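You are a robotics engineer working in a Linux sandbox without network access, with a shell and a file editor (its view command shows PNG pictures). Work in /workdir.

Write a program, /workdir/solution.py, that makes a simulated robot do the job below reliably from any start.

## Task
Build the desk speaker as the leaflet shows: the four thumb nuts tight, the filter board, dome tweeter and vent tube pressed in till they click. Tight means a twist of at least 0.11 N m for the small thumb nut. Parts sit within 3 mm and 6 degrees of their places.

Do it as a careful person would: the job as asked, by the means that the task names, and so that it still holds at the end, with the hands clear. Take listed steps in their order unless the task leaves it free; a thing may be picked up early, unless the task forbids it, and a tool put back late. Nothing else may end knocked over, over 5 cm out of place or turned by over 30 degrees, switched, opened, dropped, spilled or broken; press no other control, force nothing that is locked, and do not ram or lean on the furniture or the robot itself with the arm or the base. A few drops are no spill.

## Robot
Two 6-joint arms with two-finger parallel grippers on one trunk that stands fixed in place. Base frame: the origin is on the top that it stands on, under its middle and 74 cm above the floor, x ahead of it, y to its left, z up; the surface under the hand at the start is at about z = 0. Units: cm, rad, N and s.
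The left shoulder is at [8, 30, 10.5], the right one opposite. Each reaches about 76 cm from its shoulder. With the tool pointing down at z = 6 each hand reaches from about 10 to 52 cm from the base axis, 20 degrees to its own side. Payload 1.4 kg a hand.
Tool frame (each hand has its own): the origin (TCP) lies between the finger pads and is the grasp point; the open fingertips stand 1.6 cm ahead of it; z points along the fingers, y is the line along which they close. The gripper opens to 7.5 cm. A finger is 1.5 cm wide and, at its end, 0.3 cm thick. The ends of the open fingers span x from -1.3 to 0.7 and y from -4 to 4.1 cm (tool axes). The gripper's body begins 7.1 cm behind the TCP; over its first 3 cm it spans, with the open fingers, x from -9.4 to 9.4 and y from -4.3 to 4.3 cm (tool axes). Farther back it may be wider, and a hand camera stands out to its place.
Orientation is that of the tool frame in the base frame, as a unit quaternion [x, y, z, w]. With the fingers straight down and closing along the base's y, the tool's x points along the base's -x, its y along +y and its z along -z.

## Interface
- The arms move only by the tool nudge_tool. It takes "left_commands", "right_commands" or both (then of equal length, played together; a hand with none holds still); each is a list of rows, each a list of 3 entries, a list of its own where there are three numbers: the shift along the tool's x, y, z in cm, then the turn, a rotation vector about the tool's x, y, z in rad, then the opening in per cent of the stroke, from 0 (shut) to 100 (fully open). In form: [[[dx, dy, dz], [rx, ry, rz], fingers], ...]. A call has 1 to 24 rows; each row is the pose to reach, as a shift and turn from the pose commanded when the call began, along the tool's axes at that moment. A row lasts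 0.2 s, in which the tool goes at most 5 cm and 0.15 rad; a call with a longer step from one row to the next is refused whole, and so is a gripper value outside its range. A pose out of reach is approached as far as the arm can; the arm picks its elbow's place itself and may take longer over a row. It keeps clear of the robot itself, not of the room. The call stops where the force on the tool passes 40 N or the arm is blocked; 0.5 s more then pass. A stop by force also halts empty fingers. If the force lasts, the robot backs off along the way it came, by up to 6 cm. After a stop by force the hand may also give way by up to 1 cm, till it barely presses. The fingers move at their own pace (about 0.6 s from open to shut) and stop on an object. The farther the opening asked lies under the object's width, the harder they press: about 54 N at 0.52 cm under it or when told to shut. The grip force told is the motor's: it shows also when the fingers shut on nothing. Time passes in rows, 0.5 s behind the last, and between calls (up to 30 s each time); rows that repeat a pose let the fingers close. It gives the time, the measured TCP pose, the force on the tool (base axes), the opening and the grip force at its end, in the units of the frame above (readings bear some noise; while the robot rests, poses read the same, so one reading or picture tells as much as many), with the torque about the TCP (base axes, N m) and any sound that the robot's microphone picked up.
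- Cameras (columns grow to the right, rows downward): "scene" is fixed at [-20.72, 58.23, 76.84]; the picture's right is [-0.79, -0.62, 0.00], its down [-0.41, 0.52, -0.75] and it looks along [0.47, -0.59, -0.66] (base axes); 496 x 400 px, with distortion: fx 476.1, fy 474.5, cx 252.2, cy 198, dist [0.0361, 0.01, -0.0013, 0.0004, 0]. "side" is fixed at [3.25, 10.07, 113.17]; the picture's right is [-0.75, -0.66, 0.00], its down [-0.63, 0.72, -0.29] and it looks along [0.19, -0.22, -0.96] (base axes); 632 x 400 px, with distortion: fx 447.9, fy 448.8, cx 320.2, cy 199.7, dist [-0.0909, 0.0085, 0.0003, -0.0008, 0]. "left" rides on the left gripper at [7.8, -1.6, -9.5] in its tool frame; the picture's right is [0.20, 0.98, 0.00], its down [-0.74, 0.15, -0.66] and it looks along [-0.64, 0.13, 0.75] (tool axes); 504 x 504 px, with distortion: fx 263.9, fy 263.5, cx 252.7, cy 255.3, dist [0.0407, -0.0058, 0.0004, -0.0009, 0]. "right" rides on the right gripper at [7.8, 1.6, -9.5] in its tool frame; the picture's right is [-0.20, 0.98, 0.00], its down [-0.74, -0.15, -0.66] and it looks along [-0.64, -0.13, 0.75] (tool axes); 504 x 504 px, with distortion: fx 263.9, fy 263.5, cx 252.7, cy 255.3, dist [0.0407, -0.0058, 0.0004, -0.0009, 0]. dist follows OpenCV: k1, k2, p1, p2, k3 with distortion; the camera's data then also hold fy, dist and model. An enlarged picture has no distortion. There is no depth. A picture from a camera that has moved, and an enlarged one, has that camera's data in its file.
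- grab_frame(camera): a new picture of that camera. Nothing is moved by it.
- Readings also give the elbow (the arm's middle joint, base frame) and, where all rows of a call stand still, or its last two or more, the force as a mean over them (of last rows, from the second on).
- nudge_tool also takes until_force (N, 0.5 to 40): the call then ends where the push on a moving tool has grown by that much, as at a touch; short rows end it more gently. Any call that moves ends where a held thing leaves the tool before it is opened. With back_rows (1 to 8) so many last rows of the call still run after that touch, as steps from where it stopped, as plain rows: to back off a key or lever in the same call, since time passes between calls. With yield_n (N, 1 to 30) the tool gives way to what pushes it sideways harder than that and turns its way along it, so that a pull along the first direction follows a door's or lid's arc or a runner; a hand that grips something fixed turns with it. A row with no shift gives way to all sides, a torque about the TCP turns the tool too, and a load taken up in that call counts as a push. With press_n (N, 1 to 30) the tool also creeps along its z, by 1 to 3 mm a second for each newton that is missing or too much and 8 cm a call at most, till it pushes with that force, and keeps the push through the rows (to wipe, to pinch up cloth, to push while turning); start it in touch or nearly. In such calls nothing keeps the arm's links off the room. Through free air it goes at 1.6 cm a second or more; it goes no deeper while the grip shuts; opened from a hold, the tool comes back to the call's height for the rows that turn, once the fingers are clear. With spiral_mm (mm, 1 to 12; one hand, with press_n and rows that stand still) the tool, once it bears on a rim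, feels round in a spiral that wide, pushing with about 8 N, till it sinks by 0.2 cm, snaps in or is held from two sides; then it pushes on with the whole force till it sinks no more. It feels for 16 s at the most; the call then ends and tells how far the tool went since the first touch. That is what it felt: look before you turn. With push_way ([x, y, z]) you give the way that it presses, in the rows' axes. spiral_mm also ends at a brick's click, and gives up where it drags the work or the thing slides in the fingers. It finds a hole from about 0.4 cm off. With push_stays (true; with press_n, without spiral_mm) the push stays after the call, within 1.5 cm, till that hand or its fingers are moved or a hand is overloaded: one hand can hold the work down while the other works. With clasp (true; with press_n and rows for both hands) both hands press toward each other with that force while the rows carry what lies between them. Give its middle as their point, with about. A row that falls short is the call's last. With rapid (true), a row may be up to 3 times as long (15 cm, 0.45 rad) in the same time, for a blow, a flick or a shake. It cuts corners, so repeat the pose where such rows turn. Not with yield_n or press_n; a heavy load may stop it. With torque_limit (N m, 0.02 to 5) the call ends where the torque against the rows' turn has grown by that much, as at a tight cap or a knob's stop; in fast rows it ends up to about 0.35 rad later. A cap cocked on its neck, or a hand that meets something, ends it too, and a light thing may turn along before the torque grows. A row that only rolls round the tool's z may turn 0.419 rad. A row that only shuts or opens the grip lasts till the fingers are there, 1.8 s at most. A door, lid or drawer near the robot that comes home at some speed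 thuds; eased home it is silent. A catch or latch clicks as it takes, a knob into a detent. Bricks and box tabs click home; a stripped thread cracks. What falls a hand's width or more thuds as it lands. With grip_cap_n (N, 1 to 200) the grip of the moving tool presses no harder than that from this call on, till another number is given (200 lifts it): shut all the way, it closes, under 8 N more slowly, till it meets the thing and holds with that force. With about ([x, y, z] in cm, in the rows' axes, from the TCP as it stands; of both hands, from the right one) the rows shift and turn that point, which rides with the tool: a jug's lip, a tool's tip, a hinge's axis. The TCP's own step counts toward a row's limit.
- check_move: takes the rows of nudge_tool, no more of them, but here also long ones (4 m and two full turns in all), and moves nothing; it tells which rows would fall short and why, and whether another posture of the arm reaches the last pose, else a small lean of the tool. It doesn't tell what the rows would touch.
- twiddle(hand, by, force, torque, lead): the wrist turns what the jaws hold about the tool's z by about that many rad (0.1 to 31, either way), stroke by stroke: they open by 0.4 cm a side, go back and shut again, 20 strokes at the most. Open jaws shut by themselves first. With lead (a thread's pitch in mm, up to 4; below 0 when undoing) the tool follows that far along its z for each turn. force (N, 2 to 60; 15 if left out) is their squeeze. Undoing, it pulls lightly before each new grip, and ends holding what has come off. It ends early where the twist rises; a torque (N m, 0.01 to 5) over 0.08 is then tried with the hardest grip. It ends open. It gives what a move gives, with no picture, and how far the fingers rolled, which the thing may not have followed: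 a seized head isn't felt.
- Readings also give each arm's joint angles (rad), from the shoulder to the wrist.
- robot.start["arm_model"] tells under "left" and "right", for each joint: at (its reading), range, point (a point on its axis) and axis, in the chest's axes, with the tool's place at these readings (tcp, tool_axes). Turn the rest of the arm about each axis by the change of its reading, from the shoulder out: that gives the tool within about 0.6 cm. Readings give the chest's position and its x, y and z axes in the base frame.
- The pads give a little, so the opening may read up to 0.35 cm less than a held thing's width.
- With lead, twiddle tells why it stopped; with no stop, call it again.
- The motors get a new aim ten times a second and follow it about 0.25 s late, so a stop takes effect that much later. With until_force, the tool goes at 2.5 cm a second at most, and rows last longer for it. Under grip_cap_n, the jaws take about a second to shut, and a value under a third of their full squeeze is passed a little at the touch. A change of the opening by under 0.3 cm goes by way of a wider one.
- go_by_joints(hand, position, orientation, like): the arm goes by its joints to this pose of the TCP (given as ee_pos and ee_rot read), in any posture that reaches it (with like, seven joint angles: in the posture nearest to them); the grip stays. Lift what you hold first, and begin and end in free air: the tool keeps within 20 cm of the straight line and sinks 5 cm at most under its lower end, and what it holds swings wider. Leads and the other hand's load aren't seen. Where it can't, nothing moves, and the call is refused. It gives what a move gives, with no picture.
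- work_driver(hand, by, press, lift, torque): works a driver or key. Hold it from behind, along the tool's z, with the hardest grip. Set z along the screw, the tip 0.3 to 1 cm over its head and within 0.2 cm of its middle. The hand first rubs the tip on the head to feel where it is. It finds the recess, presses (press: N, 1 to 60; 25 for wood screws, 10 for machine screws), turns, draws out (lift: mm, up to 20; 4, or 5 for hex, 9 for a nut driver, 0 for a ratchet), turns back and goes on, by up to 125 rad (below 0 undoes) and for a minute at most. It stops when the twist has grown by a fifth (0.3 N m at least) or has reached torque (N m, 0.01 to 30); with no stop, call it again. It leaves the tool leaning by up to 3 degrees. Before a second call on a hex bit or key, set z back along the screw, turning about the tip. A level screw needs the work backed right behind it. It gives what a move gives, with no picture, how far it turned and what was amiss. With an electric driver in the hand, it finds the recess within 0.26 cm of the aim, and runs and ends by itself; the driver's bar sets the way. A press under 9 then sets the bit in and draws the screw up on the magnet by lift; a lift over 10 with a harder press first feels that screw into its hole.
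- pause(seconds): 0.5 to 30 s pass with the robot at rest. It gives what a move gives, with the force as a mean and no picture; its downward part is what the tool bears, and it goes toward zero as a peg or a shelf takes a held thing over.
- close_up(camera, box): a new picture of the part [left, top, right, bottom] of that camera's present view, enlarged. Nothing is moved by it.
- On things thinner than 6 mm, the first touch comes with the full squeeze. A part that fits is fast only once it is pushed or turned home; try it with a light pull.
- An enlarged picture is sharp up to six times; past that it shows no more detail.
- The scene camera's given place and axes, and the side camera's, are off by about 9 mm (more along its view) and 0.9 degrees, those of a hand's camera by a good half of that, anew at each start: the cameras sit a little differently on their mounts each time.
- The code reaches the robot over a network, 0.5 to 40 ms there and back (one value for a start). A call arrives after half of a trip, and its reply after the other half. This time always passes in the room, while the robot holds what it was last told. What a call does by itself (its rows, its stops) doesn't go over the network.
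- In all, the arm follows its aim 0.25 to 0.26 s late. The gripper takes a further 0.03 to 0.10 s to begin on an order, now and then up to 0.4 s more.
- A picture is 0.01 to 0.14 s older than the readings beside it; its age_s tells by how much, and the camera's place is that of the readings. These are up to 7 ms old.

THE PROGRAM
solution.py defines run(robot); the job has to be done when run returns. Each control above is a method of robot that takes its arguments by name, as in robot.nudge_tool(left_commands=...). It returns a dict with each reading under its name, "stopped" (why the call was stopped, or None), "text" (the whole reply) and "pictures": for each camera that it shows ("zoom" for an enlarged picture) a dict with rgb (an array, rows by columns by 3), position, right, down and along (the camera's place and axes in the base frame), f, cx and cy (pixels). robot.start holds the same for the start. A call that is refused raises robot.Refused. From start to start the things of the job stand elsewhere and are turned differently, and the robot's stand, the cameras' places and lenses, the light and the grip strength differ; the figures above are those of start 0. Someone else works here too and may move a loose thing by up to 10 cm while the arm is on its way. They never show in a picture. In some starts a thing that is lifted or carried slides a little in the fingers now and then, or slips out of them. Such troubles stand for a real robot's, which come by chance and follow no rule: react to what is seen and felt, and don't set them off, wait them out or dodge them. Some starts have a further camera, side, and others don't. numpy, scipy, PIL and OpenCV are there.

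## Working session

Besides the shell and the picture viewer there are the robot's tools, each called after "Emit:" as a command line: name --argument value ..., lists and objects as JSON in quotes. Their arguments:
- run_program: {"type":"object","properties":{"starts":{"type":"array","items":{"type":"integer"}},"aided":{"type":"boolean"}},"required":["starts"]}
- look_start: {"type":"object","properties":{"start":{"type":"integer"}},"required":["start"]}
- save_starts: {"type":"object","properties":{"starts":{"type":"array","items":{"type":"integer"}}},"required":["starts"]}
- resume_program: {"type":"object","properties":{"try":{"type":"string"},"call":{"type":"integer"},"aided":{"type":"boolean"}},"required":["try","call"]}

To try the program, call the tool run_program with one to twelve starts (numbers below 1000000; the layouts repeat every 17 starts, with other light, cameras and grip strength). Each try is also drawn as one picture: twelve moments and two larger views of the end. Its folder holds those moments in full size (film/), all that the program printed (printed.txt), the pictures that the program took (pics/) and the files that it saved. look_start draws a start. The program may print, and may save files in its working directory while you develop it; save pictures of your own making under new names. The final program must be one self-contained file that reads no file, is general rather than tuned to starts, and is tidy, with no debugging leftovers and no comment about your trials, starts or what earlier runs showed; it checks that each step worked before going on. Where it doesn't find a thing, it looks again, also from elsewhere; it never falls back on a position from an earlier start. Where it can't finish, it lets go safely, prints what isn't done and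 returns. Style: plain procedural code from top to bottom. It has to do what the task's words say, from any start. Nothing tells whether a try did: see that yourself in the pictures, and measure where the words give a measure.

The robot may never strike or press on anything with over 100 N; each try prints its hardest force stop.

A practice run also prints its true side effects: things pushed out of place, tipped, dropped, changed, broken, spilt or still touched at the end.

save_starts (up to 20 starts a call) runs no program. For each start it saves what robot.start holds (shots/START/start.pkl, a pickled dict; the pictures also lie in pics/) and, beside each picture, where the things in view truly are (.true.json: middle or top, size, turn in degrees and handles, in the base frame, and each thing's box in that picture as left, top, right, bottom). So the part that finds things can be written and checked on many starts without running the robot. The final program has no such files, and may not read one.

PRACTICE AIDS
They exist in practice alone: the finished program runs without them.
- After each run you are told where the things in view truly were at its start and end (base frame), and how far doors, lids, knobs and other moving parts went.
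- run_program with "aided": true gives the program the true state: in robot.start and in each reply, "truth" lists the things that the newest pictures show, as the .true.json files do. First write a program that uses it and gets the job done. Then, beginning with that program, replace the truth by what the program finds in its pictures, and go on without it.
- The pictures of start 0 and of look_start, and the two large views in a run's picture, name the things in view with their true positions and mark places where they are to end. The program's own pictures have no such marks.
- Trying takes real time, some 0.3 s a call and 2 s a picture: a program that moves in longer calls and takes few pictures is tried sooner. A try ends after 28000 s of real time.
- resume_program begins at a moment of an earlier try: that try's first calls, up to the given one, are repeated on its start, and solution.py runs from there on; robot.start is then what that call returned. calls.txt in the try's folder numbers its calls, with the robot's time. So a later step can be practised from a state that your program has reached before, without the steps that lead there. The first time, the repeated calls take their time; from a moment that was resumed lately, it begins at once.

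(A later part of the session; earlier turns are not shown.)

Emit:
run_program --starts '[87,98,85,86,89,94,95,92,88,90,101,104]' --aided true

```text
start 87: the program ran to its end; ended at 556 s after 381 calls; force stops 0; side effects: sp baffle is still touched; picture: runs/017_start87/film.png
truly, at the start (base frame, cm): desk speaker cabinet middle [48.5, 15.0, 3.6], turned -72.0 degrees; damping ring middle [14.2, -22.1, 1.1], turned -116.0 degrees; window brace middle [29.5, 0.0, 3.6], turned -180.0 degrees; front baffle middle [65.6, -12.6, 2.0], turned -178.0 degrees; bass driver middle [75.5, 7.5, 3.5], turned 177.0 degrees; filter board middle [1.8, -14.6, 1.3], turned 146.0 degrees; small thumb nut middle [34.2, -15.0, 0.7], turned -163.0 degrees; small thumb nut middle [43.8, -16.7, 0.7], turned 66.0 degrees; dome tweeter middle [81.4, -26.4, 1.4], turned -70.0 degrees; bass vent tube middle [49.4, -2.6, 2.3], turned -136.0 degrees
truly, at the end (base frame, cm): desk speaker cabinet middle [31.1, 27.6, 3.6], turned 90.0 degrees; damping ring middle [31.2, 22.8, 2.3], turned 34.0 degrees; window brace middle [28.3, 30.9, 5.8], turned -19.0 degrees; walnut dowel middle [25.2, 37.8, 6.9], turned -11.0 degrees; front baffle middle [24.0, -20.6, 2.9], turned -90.0 degrees; bass driver middle [75.5, 7.5, 3.5], turned 177.0 degrees; filter board middle [31.1, 33.8, 2.5], turned 90.0 degrees; dome tweeter middle [81.4, -26.4, 1.4], turned -70.0 degrees; bass vent tube middle [49.4, -2.6, 2.3], turned -136.0 degrees
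The baffle is still in the left hand: there is no safe place for it within reach.
Not done: baffle, driver, nut, nut, nut, nut, tube, tweeter.

start 98: the program ran to its end; ended at 1272 s after 662 calls; force stops 0; side effects: none; picture: runs/017_start98/film.png
truly, at the start (base frame, cm): desk speaker cabinet middle [47.0, -12.4, 3.6], turned 1.0 degrees; damping ring middle [6.5, -10.2, 1.1], turned 40.0 degrees; window brace middle [24.5, -5.0, 3.6], turned -180.0 degrees; walnut dowel middle [48.6, 2.6, 1.5], turned 142.0 degrees; walnut dowel middle [26.7, 13.7, 1.5], turned -84.0 degrees; walnut dowel middle [-5.7, -4.6, 1.5], turned 29.0 degrees; walnut dowel middle [35.1, -23.6, 1.5], turned 78.0 degrees; front baffle middle [73.7, -18.0, 2.5], turned -180.0 degrees; bass driver middle [55.7, 15.4, 3.5], turned -154.0 degrees; filter board middle [26.9, -20.1, 1.3], turned 177.0 degrees; small thumb nut middle [-1.2, -25.6, 0.7], turned -175.0 degrees; small thumb nut middle [30.5, 3.1, 0.7], turned -65.0 degrees; small thumb nut middle [31.1, -7.5, 0.7], turned 156.0 degrees; small thumb nut middle [10.8, 8.8, 0.7], turned 86.0 degrees; dome tweeter middle [70.4, -5.6, 1.4], turned 103.0 degrees; bass vent tube middle [20.3, -19.1, 2.3], turned -163.0 degrees
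truly, at the end (base frame, cm): desk speaker cabinet middle [32.0, 27.0, 3.6], turned -1.0 degrees; window brace middle [33.8, 27.0, 4.2], turned 179.0 degrees; walnut dowel middle [48.4, 4.4, 0.4], turned 177.0 degrees; walnut dowel middle [-5.7, -4.6, 1.5], turned 29.0 degrees; front baffle middle [32.0, 26.8, 8.5], turned -2.0 degrees; bass driver middle [27.4, 27.0, 7.9], turned 178.0 degrees; small thumb nut middle [30.9, 30.1, 9.5], turned -130.0 degrees; small thumb nut middle [24.2, 30.4, 9.5], turned -80.0 degrees; small thumb nut middle [30.6, 23.5, 9.5], turned 140.0 degrees; dome tweeter middle [38.3, 29.2, 8.0], turned 130.0 degrees; bass vent tube middle [38.0, 23.1, 7.1], turned -90.0 degrees; leaflet middle [44.0, -36.4, 13.3], turned -180.0 degrees
The speaker is built.

start 85: the program ran to its end; ended at 994 s after 535 calls; force stops 0; side effects: none; picture: runs/017_start85/film.png
truly, at the start (base frame, cm): desk speaker cabinet middle [18.9, -12.8, 3.6], turned 95.0 degrees; damping ring middle [54.1, -47.3, 1.1], turned 64.0 degrees; window brace middle [35.0, -25.5, 3.6], turned -90.0 degrees; walnut dowel middle [52.7, -24.6, 1.5], turned 3.0 degrees; walnut dowel middle [43.4, -36.2, 1.5], turned 70.0 degrees; walnut dowel middle [26.3, -33.6, 1.5], turned -37.0 degrees; front baffle middle [28.8, 31.6, 1.9], turned -177.0 degrees; bass driver middle [25.0, 7.4, 3.5], turned -175.0 degrees; filter board middle [46.1, -18.4, 1.3], turned -16.0 degrees; small thumb nut middle [29.8, -4.4, 0.7], turned 56.0 degrees; small thumb nut middle [50.8, -34.2, 0.7], turned -95.0 degrees; small thumb nut middle [19.3, -39.5, 0.7], turned -120.0 degrees; small thumb nut middle [47.5, -44.2, 0.7], turned -127.0 degrees; dome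 tweeter middle [46.0, -0.6, 1.4], turned 160.0 degrees; bass vent tube middle [47.3, -8.6, 2.3], turned 12.0 degrees; leaflet middle [65.9, -2.7, 13.3], turned -90.0 degrees
truly, at the end (base frame, cm): desk speaker cabinet middle [18.9, -12.8, 3.6], turned 95.0 degrees; walnut dowel middle [23.7, -2.0, 6.9], turned 61.0 degrees; walnut dowel middle [12.2, -3.0, 6.9], turned 174.0 degrees; front baffle middle [18.9, -12.8, 8.5], turned 95.0 degrees; bass driver middle [19.3, -17.4, 7.9], turned -175.0 degrees; small thumb nut middle [22.9, -20.4, 9.5], turned 65.0 degrees; small thumb nut middle [22.3, -13.8, 9.5], turned -98.0 degrees; small thumb nut middle [16.2, -21.0, 9.5], turned -59.0 degrees; small thumb nut middle [15.7, -14.3, 9.5], turned -111.0 degrees; dome tweeter middle [15.7, -6.8, 8.0], turned 179.0 degrees; bass vent tube middle [21.8, -6.3, 7.1], turned 48.0 degrees
The speaker is built.

start 86: the program crashed; ended at 1661 s after 962 calls; force stops 0; side effects: sp vent is still touched; picture: runs/017_start86/film.png
truly, at the start (base frame, cm): desk speaker cabinet middle [31.5, 17.9, 3.6], turned -176.0 degrees; damping ring middle [50.7, -2.0, 1.1], turned 151.0 degrees; window brace middle [35.0, 4.5, 3.6], turned -90.0 degrees; walnut dowel middle [39.5, -11.7, 1.5], turned -121.0 degrees; walnut dowel middle [50.3, 27.7, 1.5], turned -163.0 degrees; front baffle middle [54.9, 60.0, 2.5], turned -141.0 degrees; bass driver middle [20.0, 41.7, 3.5], turned -153.0 degrees; filter board middle [50.0, 17.4, 1.3], turned 75.0 degrees; small thumb nut middle [61.6, -10.8, 0.7], turned 106.0 degrees; small thumb nut middle [38.3, -7.6, 0.7], turned -127.0 degrees; small thumb nut middle [35.5, -17.2, 0.7], turned -33.0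 degrees; small thumb nut middle [45.5, -15.8, 0.7], turned -123.0 degrees; dome tweeter middle [26.2, 61.0, 1.4], turned 86.0 degrees; bass vent tube middle [37.5, 33.1, 2.3], turned -134.0 degrees; leaflet middle [66.4, 24.0, 13.3], turned -90.0 degrees
truly, at the end (base frame, cm): desk speaker cabinet middle [29.9, 18.2, 3.6], turned -177.0 degrees; window brace middle [28.0, 18.0, 4.2], turned -177.0 degrees; walnut dowel middle [40.5, 13.0, 6.9], turned -102.0 degrees; walnut dowel middle [39.8, 24.5, 6.9], turned -138.0 degrees; walnut dowel middle [19.2, 23.4, 6.9], turned -12.0 degrees; walnut dowel middle [19.9, 11.8, 6.9], turned 66.0 degrees; front baffle middle [16.4, 19.5, 8.5], turned -165.0 degrees; bass driver middle [33.4, 17.7, 7.3], turned -176.0 degrees; filter board middle [23.7, 17.8, 2.5], turned -177.0 degrees; small thumb nut middle [35.5, 16.1, 7.9], turned -4.0 degrees; small thumb nut middle [35.9, 22.8, 2.1], turned -129.0 degrees; small thumb nut middle [34.5, 19.9, 7.9], turned 83.0 degrees; small thumb nut middle [38.0, 17.6, 1.9], turned 178.0 degrees; dome tweeter middle [26.2, 61.0, 1.4], turned 86.0 degrees; bass vent tube middle [25.3, 20.5, 11.1], turned 78.0 degrees; leaflet middle [66.4, 24.0, 13.3], turned -90.0 degrees
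Traceback (most recent call last):
  File "solution.py", line 2109, in run
    while done < min(len(STEPS), DEV["stop"]) and (done in DEV["skip"].get(START, ()) or checkpoint(done) or do_step(STEPS[done]) or go_on(done)):  #DEV
                                                                                                             ~~~~~~~^^^^^^^^^^^^^
  File "solution.py", line 2076, in do_step
    if take(thing, way) and (insert(hand, step, place) if way["final"] else set_down(hand, way["goal"])):
                             ~~~~~~^^^^^^^^^^^^^^^^^^^
  File "solution.py", line 1928, in insert
    if W[hand]["load"] and enter(job, attempt):
                           ~~~~~^^^^^^^^^^^^^^
  File "solution.py", line 1837, in enter
    if not inspect(job, attempt > 0):
           ~~~~~~~^^^^^^^^^^^^^^^^^^
  File "solution.py", line 1800, in inspect
    for view in other_views(job["hand"], 2.5) if thorough and not seen else ():
                ^^^^^^^^^^^^^^^^^^^^^^^^^^^^^^^^^^^^^^^^^^^^^^^^^^^^^^^^^^^^^^
  File "solution.py", line 1775, in other_views
    yield snap(name, around(work(), margin))
          ~~~~^^^^^^^^^^^^^^^^^^^^^^^^^^^^^^
  File "solution.py", line 716, in snap
    return develop(name, call("close_up", camera=name, box=np.r_[middle - half, middle + half].tolist())["pictures"]["zoom"])
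                         ~~~~^^^^^^^^^^^^^^^^^^^^^^^^^^^^^^^^^^^^^^^^^^^^^^^^^^^^^^^^^^^^^^^^^^^^^^^^^^^
  File "solution.py", line 996, in call
    note_call(name, arguments, reply)  #DEV
    ~~~~~~~~~^^^^^^^^^^^^^^^^^^^^^^^^
  File "solution.py", line 95, in note_call
    if DEV['n'] > DEV['max_calls'] or DEV['pics'] > DEV['max_pics'] or time.process_time() - DEV['cpu0'] > DEV['max_cpu'] or time.time() - DEV['t0'] > DEV['max_wall']: raise Budget()
                                                                                                                                                                        ^^^^^^^^^^^^^^
<run_path>.Budget

start 89: the program ran to its end; ended at 983 s after 522 calls; force stops 0; side effects: none; picture: runs/017_start89/film.png
truly, at the start (base frame, cm): desk speaker cabinet middle [33.7, 24.2, 3.6], turned -92.0 degrees; damping ring middle [53.9, -15.7, 1.1], turned -1.0 degrees; window brace middle [35.0, 4.5, 3.6], turned -90.0 degrees; walnut dowel middle [38.6, -16.7, 1.5], turned 134.0 degrees; walnut dowel middle [41.2, -9.9, 1.5], turned 11.0 degrees; walnut dowel middle [43.4, 32.5, 1.5], turned -178.0 degrees; walnut dowel middle [47.3, -5.1, 1.5], turned 8.0 degrees; front baffle middle [53.5, 59.7, 2.5], turned -131.0 degrees; bass driver middle [25.5, 46.7, 3.5], turned -85.0 degrees; filter board middle [19.3, 18.5, 1.3], turned 82.0 degrees; small thumb nut middle [27.5, -22.0, 0.7], turned 65.0 degrees; small thumb nut middle [20.7, 11.1, 0.7], turned 172.0 degrees; small thumb nut middle [23.6, 2.2, 0.7], turned 79.0 degrees; small thumb nut middle [46.9, 8.1, 0.7], turned -89.0 degrees; dome tweeter middle [13.6, 46.7, 1.4], turned 12.0 degrees; bass vent tube middle [26.3, 8.7, 2.3],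 turned -95.0 degrees
truly, at the end (base frame, cm): desk speaker cabinet middle [33.7, 24.2, 3.6], turned -92.0 degrees; walnut dowel middle [39.1, 13.7, 6.9], turned 167.0 degrees; walnut dowel middle [27.5, 14.1, 6.9], turned 31.0 degrees; walnut dowel middle [39.9, 34.3, 6.9], turned 54.0 degrees; front baffle middle [33.7, 24.2, 8.5], turned -92.0 degrees; bass driver middle [33.9, 28.8, 7.9], turned -92.0 degrees; filter board middle [33.4, 18.0, 2.5], turned -92.0 degrees; small thumb nut middle [37.1, 25.4, 9.5], turned 73.0 degrees; small thumb nut middle [30.7, 32.3, 9.5], turned -134.0 degrees; small thumb nut middle [30.4, 25.6, 9.5], turned 60.0 degrees; small thumb nut middle [37.4, 32.0, 9.5], turned -125.0 degrees; dome tweeter middle [36.1, 17.9, 8.0], turned -80.0 degrees; bass vent tube middle [30.0, 18.2, 7.1], turned -81.0 degrees
The speaker is built.

start 94: the program ran to its end; ended at 1287 s after 762 calls; force stops 0; side effects: none; picture: runs/017_start94/film.png
truly, at the start (base frame, cm): desk speaker cabinet middle [19.0, 20.4, 3.6], turned -128.0 degrees; damping ring middle [2.4, -16.1, 1.1], turned -146.0 degrees; window brace middle [17.3, -3.9, 3.6], turned -135.0 degrees; walnut dowel middle [15.2, -14.9, 1.5], turned -114.0 degrees; walnut dowel middle [6.5, -3.4, 1.5], turned 27.0 degrees; walnut dowel middle [29.1, -5.7, 1.5], turned -28.0 degrees; front baffle middle [67.1, 22.8, 2.5], turned -34.0 degrees; bass driver middle [34.9, 34.9, 3.5], turned 32.0 degrees; filter board middle [34.2, 11.1, 1.3], turned -48.0 degrees; small thumb nut middle [35.3, -7.3, 0.7], turned 30.0 degrees; small thumb nut middle [19.5, -21.7, 0.7], turned -50.0 degrees; small thumb nut middle [28.0, -15.3, 0.7], turned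 -78.0 degrees; small thumb nut middle [18.0, -26.0, 0.7], turned -176.0 degrees; dome tweeter middle [58.7, 39.8, 1.4], turned 147.0 degrees; bass vent tube middle [42.5, -0.1, 2.3], turned -144.0 degrees; leaflet middle [52.1, -11.0, 13.3], turned -137.0 degrees
truly, at the end (base frame, cm): desk speaker cabinet middle [18.9, 20.4, 3.6], turned -129.0 degrees; walnut dowel middle [8.0, 16.0, 6.9], turned 152.0 degrees; walnut dowel middle [17.0, 8.7, 6.9], turned -73.0 degrees; front baffle middle [19.0, 20.4, 8.5], turned -129.0 degrees; bass driver middle [21.8, 24.0, 7.9], turned -38.0 degrees; filter board middle [15.1, 15.5, 2.5], turned -129.0 degrees; small thumb nut middle [21.4, 28.7, 9.5], turned 19.0 degrees; small thumb nut middle [17.2, 23.5, 9.5], turned -25.0 degrees; small thumb nut middle [26.5, 24.5, 9.5], turned -90.0 degrees; small thumb nut middle [22.4, 19.3, 9.5], turned 173.0 degrees; dome tweeter middle [17.2, 13.9, 8.0], turned 59.0 degrees; bass vent tube middle [12.4, 17.7, 7.1], turned -156.0 degrees; leaflet middle [52.1, -11.0, 13.3], turned -137.0 degrees
The speaker is built.

start 95: the program ran to its end; ended at 1193 s after 654 calls; force stops 0; side effects: none; picture: runs/017_start95/film.png
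truly, at the start (base frame, cm): desk speaker cabinet middle [34.2, 14.1, 3.6], turned 1.0 degrees; damping ring middle [48.1, -3.4, 1.1], turned -157.0 degrees; window brace middle [35.0, 4.5, 3.6], turned -90.0 degrees; walnut dowel middle [18.5, 9.4, 1.5], turned -111.0 degrees; walnut dowel middle [50.1, 2.1, 1.5], turned 85.0 degrees; walnut dowel middle [32.4, 27.1, 1.5], turned -14.0 degrees; walnut dowel middle [47.9, 14.2, 1.5], turned 150.0 degrees; front baffle middle [50.7, 59.4, 2.5], turned -78.0 degrees; bass driver middle [28.9, 46.8, 3.5], turned 129.0 degrees; filter board middle [45.6, -20.4, 1.3], turned -121.0 degrees; small thumb nut middle [37.1, -14.8, 0.7], turned 115.0 degrees; small thumb nut middle [54.3, -11.9, 0.7], turned -126.0 degrees; small thumb nut middle [24.4, -7.9, 0.7], turned 85.0 degrees; small thumb nut middle [14.5, 17.1, 0.7], turned -107.0 degrees; dome tweeter middle [44.6, 27.7, 1.4], turned -145.0 degrees; bass vent tube middle [27.9, 26.9, 2.3], turned 78.0 degrees
truly, at the end (base frame, cm): desk speaker cabinet middle [34.3, 14.1, 3.6], turned 1.0 degrees; walnut dowel middle [44.5, 20.0, 6.9], turned 79.0 degrees; walnut dowel middle [44.6, 8.4, 6.9], turned 125.0 degrees; front baffle middle [34.3, 14.1, 8.5], turned 0.0 degrees; bass driver middle [29.7, 14.1, 7.9], turned 90.0 degrees; filter board middle [40.5, 14.2, 2.5], turned 0.0 degrees; small thumb nut middle [33.0, 10.8, 9.5], turned 90.0 degrees; small thumb nut middle [33.0, 17.4, 9.5], turned 99.0 degrees; small thumb nut middle [26.4, 17.4, 9.5], turned 68.0 degrees; small thumb nut middle [26.4, 10.8, 9.5], turned -96.0 degrees; dome tweeter middle [40.5, 16.8, 8.0], turned -161.0 degrees; bass vent tube middle [40.5, 10.7, 7.1], turned 62.0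 degrees
The speaker is built.

start 92: the program ran to its end; ended at 961 s after 501 calls; force stops 0; side effects: none; picture: runs/017_start92/film.png
truly, at the start (base frame, cm): desk speaker cabinet middle [22.9, -4.9, 3.6], turned -8.0 degrees; damping ring middle [51.9, -47.6, 1.1], turned 33.0 degrees; window brace middle [35.0, -25.5, 3.6], turned -90.0 degrees; walnut dowel middle [20.8, -22.2, 1.5], turned 123.0 degrees; walnut dowel middle [26.3, -20.0, 1.5], turned -28.0 degrees; walnut dowel middle [36.9, -45.1, 1.5], turned 72.0 degrees; walnut dowel middle [41.4, -19.4, 1.5], turned -148.0 degrees; front baffle middle [48.0, 23.7, 2.5], turned -90.0 degrees; bass driver middle [30.1, 14.3, 3.5], turned -101.0 degrees; filter board middle [60.6, -42.1, 1.3], turned -109.0 degrees; small thumb nut middle [39.4, -39.7, 0.7], turned 153.0 degrees; small thumb nut middle [53.3, -18.6, 0.7], turned 27.0 degrees; small thumb nut middle [33.0, -40.9, 0.7], turned 87.0 degrees; small thumb nut middle [41.0, -11.3, 0.7], turned 49.0 degrees; dome tweeter middle [30.0, 30.1, 1.4], turned -73.0 degrees; bass vent tube middle [48.4, -35.5, 2.3], turned 17.0 degrees
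truly, at the end (base frame, cm): desk speaker cabinet middle [22.9, -4.9, 3.6], turned -8.0 degrees; walnut dowel middle [34.0, -0.7, 6.9], turned 160.0 degrees; walnut dowel middle [32.2, -12.2, 6.9], turned -133.0 degrees; front baffle middle [22.9, -4.9, 8.5], turned -9.0 degrees; bass driver middle [18.4, -4.2, 7.9], turned -99.0 degrees; filter board middle [29.0, -5.8, 2.5], turned -9.0 degrees; small thumb nut middle [22.2, -1.4, 9.5], turned 156.0 degrees; small thumb nut middle [15.6, -0.4, 9.5], turned 22.0 degrees; small thumb nut middle [21.1, -8.0, 9.5], turned 94.0 degrees; small thumb nut middle [14.6, -7.0, 9.5], turned 24.0 degrees; dome tweeter middle [29.5, -3.2, 8.0], turned -127.0 degrees; bass vent tube middle [28.5, -9.2, 7.1], turned 68.0 degrees
The speaker is built.

start 88: the program ran to its end; ended at 993 s after 499 calls; force stops 0; side effects: none; picture: runs/017_start88/film.png
truly, at the start (base frame, cm): desk speaker cabinet middle [16.0, -3.7, 3.6], turned 78.0 degrees; damping ring middle [44.5, -46.1, 1.1], turned -172.0 degrees; window brace middle [30.0, -20.5, 3.6], turned -90.0 degrees; walnut dowel middle [44.0, -12.2, 1.5], turned 20.0 degrees; walnut dowel middle [37.3, -12.9, 1.5], turned -56.0 degrees; walnut dowel middle [29.9, 10.7, 1.5], turned 64.0 degrees; walnut dowel middle [41.2, -14.1, 1.5], turned 101.0 degrees; front baffle middle [43.0, 28.7, 2.5], turned -90.0 degrees; bass driver middle [17.2, 18.8, 3.5], turned -108.0 degrees; filter board middle [45.7, -27.9, 1.3], turned -76.0 degrees; small thumb nut middle [44.1, -40.5, 0.7], turned 162.0 degrees; small thumb nut middle [31.1, -37.1, 0.7], turned 29.0 degrees; small thumb nut middle [25.1, -43.8, 0.7], turned 62.0 degrees; small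 thumb nut middle [31.2, -7.8, 0.7], turned -4.0 degrees; dome tweeter middle [24.0, 34.3, 1.4], turned 14.0 degrees; bass vent tube middle [45.9, -3.6, 2.3], turned 136.0 degrees
truly, at the end (base frame, cm): desk speaker cabinet middle [16.0, -3.7, 3.6], turned 77.0 degrees; walnut dowel middle [12.5, 7.7, 6.9], turned 88.0 degrees; walnut dowel middle [8.0, -12.4, 7.0], turned 89.0 degrees; walnut dowel middle [23.8, 5.1, 6.9], turned 134.0 degrees; front baffle middle [15.9, -3.6, 8.5], turned 77.0 degrees; bass driver middle [14.9, -8.1, 7.9], turned 167.0 degrees; filter board middle [17.3, 2.4, 2.5], turned 77.0 degrees; small thumb nut middle [12.4, -4.1, 9.5], turned -151.0 degrees; small thumb nut middle [10.9, -10.6, 9.5], turned 66.0 degrees; small thumb nut middle [18.9, -5.6, 9.5], turned 107.0 degrees; small thumb nut middle [17.4, -12.1, 9.5], turned -34.0 degrees; dome tweeter middle [14.7, 3.0, 8.0], turned -150.0 degrees; bass vent tube middle [20.6, 1.7, 7.1], turned -178.0 degrees
The speaker is built.

start 90: the program crashed; ended at 2184 s after 1071 calls; force stops 0; side effects: sp baffle is still touched; picture: runs/017_start90/film.png
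truly, at the start (base frame, cm): desk speaker cabinet middle [24.6, 1.9, 3.6], turned -82.0 degrees; damping ring middle [47.9, -5.8, 1.1], turned 54.0 degrees; window brace middle [35.0, -15.5, 3.6], turned -90.0 degrees; walnut dowel middle [41.3, -37.1, 1.5], turned -48.0 degrees; walnut dowel middle [52.6, -19.3, 1.5], turned -139.0 degrees; walnut dowel middle [20.9, -28.3, 1.5], turned 52.0 degrees; walnut dowel middle [49.3, -44.0, 1.5], turned -19.0 degrees; front baffle middle [48.0, 33.7, 2.5], turned -90.0 degrees; bass driver middle [21.0, 30.3, 3.5], turned 113.0 degrees; filter board middle [40.5, 10.3, 1.3], turned -25.0 degrees; small thumb nut middle [46.4, -22.8, 0.7], turned -124.0 degrees; small thumb nut middle [42.3, -29.4, 0.7], turned -22.0 degrees; small thumb nut middle [59.4, -25.7, 0.7], turned -86.0 degrees; small thumb nut middle [25.9, -37.7, 0.7], turned 57.0 degrees; dome tweeter middle [24.4, 44.1, 1.4], turned -87.0 degrees; bass vent tube middle [49.7, -30.3, 2.3], turned 25.0 degrees
truly, at the end (base frame, cm): desk speaker cabinet middle [24.4, 1.5, 3.6], turned -81.0 degrees; damping ring middle [23.9, 6.0, 2.3], turned 19.0 degrees; window brace middle [25.6, -1.8, 7.6], turned -60.0 degrees; walnut dowel middle [41.3, -37.1, 1.5], turned -48.0 degrees; walnut dowel middle [49.3, -44.0, 1.5], turned -19.0 degrees; front baffle middle [24.1, 1.2, 9.2], turned -84.0 degrees; bass driver middle [19.6, 36.8, 3.5], turned 119.0 degrees; filter board middle [25.3, -4.6, 2.5], turned -82.0 degrees; small thumb nut middle [46.4, -22.8, 0.7], turned -124.0 degrees; small thumb nut middle [42.3, -29.4, 0.7], turned -22.0 degrees; small thumb nut middle [59.4, -25.7, 0.7], turned -86.0 degrees; small thumb nut middle [25.9, -37.7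, 0.7], turned 57.0 degrees; dome tweeter middle [24.4, 44.1, 1.4], turned -87.0 degrees; bass vent tube middle [49.7, -30.3, 2.3], turned 25.0 degrees; leaflet middle [66.4, 4.0, 13.3], turned -90.0 degrees
Traceback (most recent call last):
  File "solution.py", line 2109, in run
    while done < min(len(STEPS), DEV["stop"]) and (done in DEV["skip"].get(START, ()) or checkpoint(done) or do_step(STEPS[done]) or go_on(done)):  #DEV
                                                                                                             ~~~~~~~^^^^^^^^^^^^^
  File "solution.py", line 2076, in do_step
    if take(thing, way) and (insert(hand, step, place) if way["final"] else set_down(hand, way["goal"])):
                             ~~~~~~^^^^^^^^^^^^^^^^^^^
  File "solution.py", line 1936, in insert
    return seat(job, height / 2, False)
  File "solution.py", line 1909, in seat
    height = press_on(job, job["force"] + 4 + 7 * presses)
  File "solution.py", line 1861, in press_on
    set_fingers(hand, max(0.1, way["width"] - inset))
    ~~~~~~~~~~~^^^^^^^^^^^^^^^^^^^^^^^^^^^^^^^^^^^^^^
  File "solution.py", line 1220, in set_fingers
    return nudge(hand, [W[hand]["aimed"]] * 2, **options)
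  File "solution.py", line 1144, in nudge
    reply = call("nudge_tool", **{hand + "_commands": rows}, **options)
  File "solution.py", line 996, in call
    note_call(name, arguments, reply)  #DEV
    ~~~~~~~~~^^^^^^^^^^^^^^^^^^^^^^^^
  File "solution.py", line 95, in note_call
    if DEV['n'] > DEV['max_calls'] or DEV['pics'] > DEV['max_pics'] or time.process_time() - DEV['cpu0'] > DEV['max_cpu'] or time.time() - DEV['t0'] > DEV['max_wall']: raise Budget()
                                                                                                                                                                        ^^^^^^^^^^^^^^
<run_path>.Budget

start 101: the program ran to its end; ended at 962 s after 500 calls; force stops 0; side effects: none; picture: runs/017_start101/film.png
truly, at the start (base frame, cm): desk speaker cabinet middle [25.3, 22.2, 3.6], turned -143.0 degrees; damping ring middle [43.9, -21.6, 1.1], turned -154.0 degrees; window brace middle [35.0, 4.5, 3.6], turned -90.0 degrees; walnut dowel middle [48.0, 13.2, 1.5], turned 17.0 degrees; walnut dowel middle [49.1, -3.4, 1.5], turned 87.0 degrees; walnut dowel middle [52.3, -11.0, 1.5], turned -98.0 degrees; walnut dowel middle [44.0, 11.1, 1.5], turned 10.0 degrees; front baffle middle [48.0, 53.7, 2.5], turned -90.0 degrees; bass driver middle [25.0, 43.7, 3.5], turned -95.0 degrees; filter board middle [49.9, 21.3, 1.3], turned 161.0 degrees; small thumb nut middle [32.8, -21.0, 0.7], turned -75.0 degrees; small thumb nut middle [37.2, -9.1, 0.7], turned 10.0 degrees; small thumb nut middle [41.3, 14.1, 0.7], turned 86.0 degrees; small thumb nut middle [55.0, -0.2, 0.7], turned 78.0 degrees; dome tweeter middle [31.5, 56.1, 1.4], turned -175.0 degrees; bass vent tube middle [60.5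, -5.0, 2.3], turned -12.0 degrees
truly, at the end (base frame, cm): desk speaker cabinet middle [25.3, 22.1, 3.6], turned -143.0 degrees; walnut dowel middle [37.0, 23.6, 6.9], turned 26.0 degrees; walnut dowel middle [20.5, 11.4, 6.9], turned -66.0 degrees; front baffle middle [25.4, 22.1, 8.5], turned -144.0 degrees; bass driver middle [29.0, 24.9, 7.9], turned -144.0 degrees; filter board middle [20.3, 18.4, 2.5], turned -143.0 degrees; small thumb nut middle [28.3, 20.2, 9.5], turned -107.0 degrees; small thumb nut middle [24.4, 25.6, 9.5], turned -4.0 degrees; small thumb nut middle [29.8, 29.5, 9.5], turned 47.0 degrees; small thumb nut middle [33.7, 24.1, 9.5], turned 59.0 degrees; dome tweeter middle [21.9, 16.3, 8.0], turned 101.0 degrees; bass vent tube middle [18.3, 21.2, 7.1], turned 40.0 degrees
The speaker is built.

start 104: the program ran to its end; ended at 1450 s after 790 calls; force stops 0; side effects: none; picture: runs/017_start104/film.png
truly, at the start (base frame, cm): desk speaker cabinet middle [48.5, 15.0, 3.6], turned -72.0 degrees; damping ring middle [14.2, -22.1, 1.1], turned -116.0 degrees; window brace middle [29.5, 0.0, 3.6], turned -180.0 degrees; front baffle middle [65.6, -12.6, 2.0], turned -178.0 degrees; bass driver middle [75.5, 7.5, 3.5], turned 177.0 degrees; filter board middle [1.8, -14.6, 1.3], turned 146.0 degrees; small thumb nut middle [34.2, -15.0, 0.7], turned -163.0 degrees; small thumb nut middle [43.8, -16.7, 0.7], turned 66.0 degrees; dome tweeter middle [81.4, -26.4, 1.4], turned -70.0 degrees; bass vent tube middle [49.4, -2.6, 2.3], turned -136.0 degrees
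truly, at the end (base frame, cm): desk speaker cabinet middle [29.4, 27.0, 3.6], turned 29.0 degrees; walnut dowel middle [35.6, 37.1, 7.0], turned -5.0 degrees; front baffle middle [29.5, 27.0, 8.5], turned 29.0 degrees; bass driver middle [25.5, 24.7, 7.9], turned -151.0 degrees; filter board middle [34.8, 30.1, 2.5], turned 29.0 degrees; small thumb nut middle [30.0, 23.5, 9.5], turned -159.0 degrees; small thumb nut middle [26.8, 29.3, 9.5], turned 80.0 degrees; dome tweeter middle [33.6, 32.4, 8.0], turned 79.0 degrees; bass vent tube middle [36.6, 27.1, 7.1], turned -106.0 degrees
The speaker is built.
```

```bash
cd /workdir; dev/sum.sh 017 | cut -c1-700
```

```text
85 BEGIN ,,,,,,..|0:r16eeep?|1:r16ep+|2:r0eep+!+|3:r0ep+|4:r0ep+|5:r16ep+|6:r0ep+|7:l8eep+|8:r8 SLID(driver) ep+|9:r0 SLID(nut)  SLID(nut) ep+[r-8 4.6]ttT|10:r0ep+[r-8 4.7]ttT|11:r8eeep+[r0 4.3]tttT|12:r0ep+[r-8 4.6]tttT|13:r8ep+|14:l48 lost(tweeter) ..r16ep+ || t=994.4 calls [535] rss 202 cpu 112 wall 2073
86 BEGIN ,,,,,,.....|0:l8 lost(board) ..l8>l0ep+|1:l24ep+|2:l0ep+!+|3:l8ep+|4:l8 lost(dowel) ...,..l24ep+|5:l0ep+|6:l0ep+|7:l24 dropped(baffle)  lost(baffle) ?!?|8:l8eeeep?|9:l16ep?[l0 4.1](loose)[l8 3.9](loose)[l16 3.8](loose)[l0 4.1](loose) FAILED(9) |10:l36ep?[l0 4.1](loose)[l8 4.1](loose)[l16 3.5](loose)[l0 4.1](loose) FAILED(10) |11:l24ep?[l0 4.2](loose)[l-8 4.3](loose)[l8 3.9](loose)[l16 3.8](loose) FAILED(11) |12:r36ep?[l0 4.1] lost(nut) .......,.,.,.,,.,..,.,,, FAILED(12) |13:l0eeeeeeeel0eeeeeeeel0eeeeeeeel0eeeeeee || t=1659.6 calls [962] rss 217 cpu 390 wall 3202
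87 BEGIN ,,,,,,..|0: BRING r0>*l0ep?|1:r-8>l8ep+|2:l0 SLID(brace) ep+!?!?|3:l0ep+|4:l8ep+|5:l-16*l24*ep?!?|6:l-24r36>*l0ep+|7:r24>l36 SLID(baffle)  FAILED(7)  || t=556.4 calls [381] rss 198 cpu 78 wall 956
88 BEGIN ,,,,,,...|0:r16ep?|1:r0ep+|2:r0eep+|3:r0ep+|4:r8ep+|5:r8ep+|6:r0ep+|7:l8e SLID(baffle) ep+|8:l8ep+|9:r0ep+[r-8 4.5]tttT|10:r0ep?[r0 4.3]tttT|11:r0ep+[r0 4.2]tttT|12:r0ep+[r16 3.0]ttT|13:r8ep+|14:l0 lost(tweeter) l0ep+ || t=992.6 calls [499] rss 200 cpu 111 wall 2039
89 BEGIN ,,,,,,.......|0:l0eeep?|1:r16>l8ep+|2:l0ep+!+|3:l-8ep+|4:l24ep+|5:l24ep+|6:l32ep+|7:l44eep+|8:l0ep+|9:l0ep+[l-8 4.5]ttT|10:l8ep+[l0 4.2]ttT|11:l0ep+[l-8 4.5]tttT|12:l24ep+[l0 4.2]ttT|13:l0ep+!+|14:l0ep+!+ || t=982.6 calls [522] rss 203 cpu 119 wall 1946
90 BEGIN ,, lost(driver) ,,,,BEGIN ,,,,,,..........,,|0:l16eeep+|1:r16l24ep+|2:r8ep?!? lost(brace) ..........,.*,.,,,..,,,., FAILED(2) |3:l44 lost(dowel) ....r8r16r8r8r16........,...,.,,NOPLANr8NOPLANl36ep+|4:NOPLANr24NOPLANr24NOPLANr16NOPLANr24NOPLANr16NOPLANr16...........,,..,NOPLANr-24NOPLANr16NOPLANr16NOPLANr-24.....,....,....,NOPLANr16NOPLANr16NOPLANr16NOPLANr16 FAILED(4) |5:NOPLANr0NOPLANr0NOPLANr16NOPLANr0NOPLANr8NOPLANr0........,..,..,.NOPLANr0NOPLANr0NOPLANr-8NOPLANr0.......NOPLANl8 lost(dowel) .....,...,,..,.,.,...,,,NOPLANr8NOPLANr16NOPLANr0 FAILED(5) |6:NOPLANr0NOPLANr8NOPLANr0NOPLANr16NOPLANr0NOPLANr0...........,.,,.NOPLANr16NOPLANr0NOPLANr0NOPLANr-8......,.NOPLANl24 lost(dowel)
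92 BEGIN ,,,,,,..|0:r24> lost(board) r32>r16ep+|1:r16ep+|2:r0ep+!+|3:r0ep+|4:r0ep+|5:r0ep+|6:r8ep+|7:l8ep+|8:l8ep+|9:r0ep+[r0 4.2]ttT|10:r24ep+[r0 4.2]ttT|11:r0ep+[r0 4.2]tttT|12:r0ep+[l0 4.2]ttT|13:r8ep+|14:l8ep+ || t=961.0 calls [501] rss 203 cpu 115 wall 1880
94 BEGIN ~,,,,,,......,...,.,.|0:l0ep+|1:r0> lost(ring) .l-24>*r-8>**~**~**~**~**~**~**~r-16>~l-16>**l0ep+|2:l0ep+!+|3:l-16*ep+|4:l0~l8*l0~l0***l0*~l0.......,..,.,,..r40ep+|5:r-8*ep+|6:....,l0ep+|7:l32>l8ep+|8:l0ep+|9:l8ep+[l-8 4.7]ttT|10:l16ep+[l0 4.3]ttT|11:l24ep+[l0 3.9]tttT|12:l32ep+[l0 4.3]tttT|13:l16ep+|14:l24ep+ || t=1286.9 calls [762] rss 211 cpu 319 wall 2581
95 BEGIN ,,,,,,.........|0:r0>l0 MOVED(board) l0eee POP eeep+|1:l24ep+|2:l0ep+!+|3:l0ep+|4:l0ep+|5:l8ep+|6:l24eeep+|7:l24ep+|8:l0ep+|9:l0*ep+[l-8 4.3]ttT|10:l0ep?[l-8 4.5]ttT|11:l24eeep+[l-8 4.3]ttT|12:r32l44eeeeeeeel0ep+[l0 4.2]ttT|13:l8ep+!+|14:l8ep+ || t=1192.6 calls [654] rss 206 cpu 135 wall 2293
98 BEGIN ~,,,,,,.......,,,...,|0: BRING r0>l16 lost(driver) ep?|1:l0**ep+|2:l0ep+|3:l0ep+|4:l16 lost(dowel) ..,...,..,,,.,....,,.,,,l36eep?!?|5:...NOPLAN DRAG(none) ........,.,..,., FAILED(5) |6:NOPLAN DRAG(none) ,........,.,.,,. FAILED(6) |7:r40> SLID(baffle) l8 lost(baffle) .l16ep+|8:l24ep+|9:l0ep+[l-8 4.6]ttT|10:l0ep+[l-8 4.6]tttT|11:l8ep+[l-8 4.3]tttT|12:r-32>*l0ep+[l0 4.2]ttT|13:l24ep+!+|14:NOPLAN DRAG l36ep+ || t=1272.0 calls [662] rss 227 cpu 225 wall 2461
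101 BEGIN ,,,,,,.|0:l8eep?|1:r0>l8ep+|2:l0ep+!+|3:l0ep+|4:l8ep+|5:l24ep+|6:r16ep+|7:l16ep+|8:l0ep+|9:l0ep+[l-8 4.5]tttT|10:l32ep+[l-8 4.3]ttT|11:l16ep+[l-8 4.6]tttT|12:l32ep+[l-8 4.5]ttttT|13:r36ep+|14:l0ep+ || t=961.9 calls [500] rss 203 cpu 102 wall 1885
104 BEGIN ,,,,,,..|0: BRING  BRING  BRING r0>**l0l16* lost(board) .l16* lost(board) .l8 lost(board) l16* lost(board)  lost(tweeter) .........*,,,,..,,.l16ep+|1:r0>l0ep+|2:l0ep?!?|3:l0ep+|4:l-16*l8ep?!?|5:l24ep+|6:l44l-24* lost(dowel) r36>*l0ep+|7:r36 lost(baffle) ..r24>l8ep+|8:NOPLAN DRAG  lost(driver) .l32*ep+|9:l0ep+[l-8 4.6]ttttT|10:l0ep+[l-8 4.7]tttT|11:l24ep?[l0 4.2]ttT|12:l36eep?[l-8 4.5]tttT|13:l24ep+|14:NOPLAN DRAG r36>l0ep+ || t=1450.1 calls [790] rss 212 cpu 211 wall 2729
```

```bash
cd /workdir; sed -n '/CHECKPOINT step 7/,/CHECKPOINT step 8/p' runs/017_start86/log.txt | cut -c1-260
```

```text
[247] CHECKPOINT step 7 call 247 cpu 75 wall 740
[248] fit scene pic101 cabinet loose share 0.71 col 0.97 blur 0.2 d [ 0.02  0.01 -0.  ] [-0. -0. -0.]
[248] fit scene pic101 baffle loose share 0.53 col 0.99 blur 0.1 d [ 0. -0.  0.] [-0.  0.  0.]
[248] fit scene pic101 holder loose share 0.98 col 1.00 blur 0.1 d [-0.01 -0.   -0.  ] [-0.  0. -0.]
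[248] fit scene pic101 driver loose share 0.93 col 0.87 blur 0.1 d [-0.01  0.    0.01] [-0. -0.  0.]
[248] bolts 1.0 0.09491734481554434 0.01869435079024306 3.3181786363354915
[248] leaflet 1.8867441 (array([57., 24.]), np.float64(0.0))
[249] fit side pic102 cabinet loose share 0.77 col 1.00 blur 0.2 d [-0.02 -0.01  0.  ] [ 0. -0. -0.]
[249] fit side pic102 baffle loose share 0.65 col 0.99 blur 0.1 d [-0.  0.  0.] [ 0.  0. -0.]
[249] fit side pic102 holder loose share 0.83 col 0.99 blur 0.1 d [0. 0. 0.] [ 0. -0.  0.]
[249] fit side pic102 driver loose share 0.99 col 0.90 blur 0.1 d [0. 0. 0.] [-0. -0. -0.]
[249] bolts 0.0 0.31024825352669533 0.04464484712102988 4.216852750480855
[249] leaflet 1.8867441 (array([57., 24.]), np.float64(0.0))
[249] PLAN baffle ('left', 2, 24, 12, True, 2.06)
[249] travel left [-0.5   0.84  0.86  1.13  1.7   0.15] 61
[250] nudge_tool left t=399.1 rows 17  at [49.7  55.71  6.79] lag [ 0.1   0.2  -0.05] F [-2.6, -1.2, -0.7] gap 4.36 0.1 
[251] fit left pic103 baffle loose share 0.78 col 1.00 blur 3.0 d [ 0.   -0.09  0.04] [-0.  -0.2 -0. ]
[252] nudge_tool left t=401.9 rows 11  at [50.18 56.38  3.56] lag [0.05 0.07 0.21] F [-0.9, -0.1, 0.3] gap 4.36 0.0 
[253] fit left pic104 baffle loose share 0.83 col 0.98 blur 0.9 d [0.03 0.03 0.02] [-0.  -0.1 -0. ]
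[254] nudge_tool left t=404.4 rows 9  at [50.16 56.45  3.36] lag [ 0.07 -0.01  0.  ] F [-4.0, -2.1, -0.9] gap 4.36 0.0 
[254] settle [ 0.07 -0.01  0.01] [ 0.09 -0.19  0.14]
[255] nudge_tool left t=405.5 rows 2  at [50.2  56.44  3.49] lag [-0.05  0.01 -0.12] F [-1.8, -1.4, 0.1] gap 3.09 52.5 
[256] nudge_tool left t=407.0 rows 5  at [49.61 56.    6.28] lag [0.61 0.42 1.19] F [-5.3, -4.0, -4.5] gap 3.09 52.0 
[257] fit left pic105 baffle held share 0.85 col 1.00 blur 4.4 d [0.03 0.03 0.  ] [-0.   0.1 -0.2]
[257] travel left [ 0.62 -0.34  2.13  1.05  1.83  0.67] 93
[258] nudge_tool left t=410.9 rows 14  at [39.09 35.07 28.16] lag [0.46 0.05 0.94] F [4.6, 0.0, 2.8] gap 3.09 51.8 
[259] nudge_tool left t=413.5 rows 14  at [19.25 22.78 21.56] lag [ 6.37 -4.97 -9.76] F [-0.4, -0.5, -1.4] gap 0.0 40.4 stopped in row 11 (left hand): the arm was blocked; the comman the left upper arm leant on something, up to 12 N stops so far: 1
[259] travel left [ 0.62 -0.34  2.13  1.05  1.83  0.67] 19
[260] nudge_tool left t=415.3 rows 6  at [25.85 18.13 12.17] lag [-0.13 -0.17 -0.51] F [0.6, 0.9, 1.4] gap 0.0 40.0  stops so far: 1
[261] fit left pic106 cabinet loose share 0.35 col 0.94 blur 2.0 d [ 0.03  0.14 -0.04] [ 0.   0.1 -0.5]
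[261] fit left pic106 cabinet loose share 0.35 col 0.93 blur 15.7 d [ 0.03  0.16 -0.03] [-0.  -0.  -0.7]
[261] fit left pic106 cabinet loose share 0.07 col 0.90 blur 76.6 d [-1.74 -1.49  0.02] [-0.   0.  17.6]
[262] fit scene pic107 cabinet loose share 0.42 col 0.98 blur 1.0 d [-0.02  0.04  0.  ] [ 0.  0. -0.]
[262] dropped baffle
[262] lost baffle [32.44 18.2  10.28]
[263] nudge_tool left t=417.2 rows 2  at [25.89 18.23 13.57] lag [-0.03 -0.11 -0.1 ] F [-1.4, 0.2, -1.5] gap 0.0 39.9  stops so far: 1
[264] nudge_tool left t=418.5 rows 2  at [25.93 18.22 13.66] lag [-0.08 -0.1  -0.19] F [-0.5, 0.0, 0.7] gap 4.49 0.0  stops so far: 1
[265] fit left pic108 cabinet loose share 0.31 col 0.96 blur 1.2 d [ 0.04  0.04 -0.02] [0.  0.  0.1]
[265] fit left pic108 baffle loose share 0.20 col 0.96 blur 4.0 d [-0.17 -0.02 -1.22] [ 0.3 -0.2 -0.2]
[265] fit left pic108 baffle loose share 0.13 col 0.95 blur 17.0 d [-0.73 -0.88 -0.88] [ 1.5 -6.8 -6.9]
[265] PLACED baffle None [-0. -0.  0.] [ 0. -0.  0.] False TRUE in cabinet [ 5.91 -4.32  9.3 ] foot [6.6, 11.9] yaw -4 tilt 6 cabinet [31.5, 17.9, 3.6] -176.0
[266] nudge_tool left t=420.6 rows 2  at [25.93 18.21 13.66] lag [-0.07 -0.09 -0.19] F [0.2, -0.2, 0.2] gap 1.95 0.1  stops so far: 1
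[267] nudge_tool left t=423.4 rows 11  at [25.85 17.98 10.83] lag [-0.1  -0.07 -0.12] F [-0.2, 0.1, -0.3] gap 1.95 0.0  stops so far: 1
[267] settle [-0.11 -0.07 -0.13] [-0.01  0.13  0.28]
[268] nudge_tool left t=425.7 rows 9  at [25.82 17.92 10.74] lag [-0.07 -0.01 -0.04] F [0.5, -0.1, 0.7] gap 1.95 0.1  stops so far: 1
[268] settle [-0.08 -0.01 -0.04] [ 0.21  0.07 -0.21]
[269] nudge_tool left t=427.4 rows 6 {'until_force': 14} at [26.16 17.7  10.47] lag [-0.45  0.18 -2.62] F [-0.4, 0.9, -0.2] gap 1.95 0.0 stopped in row 6 (left hand): the force on the tool changed by stops so far: 1
[269] PRESS baffle 14 0.3679669888145263 False
[270] nudge_tool left t=428.3 rows 2  at [25.98 17.81 11.06] lag [-0.24  0.12  0.25] F [-0.9, 0.9, -3.3] gap 1.95 0.0  stops so far: 1
[271] nudge_tool left t=429.4 rows 2  at [25.97 17.77 11.07] lag [-0.23  0.15  0.24] F [-0.4, 0.8, -1.3] gap 4.03 0.2  stops so far: 1
[272] nudge_tool left t=430.2 rows 1  at [26.27 17.49 11.22] lag [-0.31  0.3   0.07] F [1.9, -0.7, 0.9] gap 4.03 0.1  stops so far: 1
[273] fit left pic109 cabinet loose share 0.37 col 0.95 blur 1.3 d [ 0.02  0.06 -0.08] [-0.   0.1 -0.2]
[273] fit left pic109 baffle loose share 0.11 col 0.90 blur 4.5 d [-0.1  -0.24 -0.75] [-1.8 -0.6  1.5]
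[273] PLACED baffle None [-0.    0.    0.37] [ 0. -0.  0.] False TRUE in cabinet [ 5.72 -4.21  9.3 ] foot [6.6, 11.9] yaw 356 tilt 6 cabinet [31.5, 17.9, 3.6] -176.0
[273] CHECKPOINT step 8 call 273 cpu 81 wall 792
```

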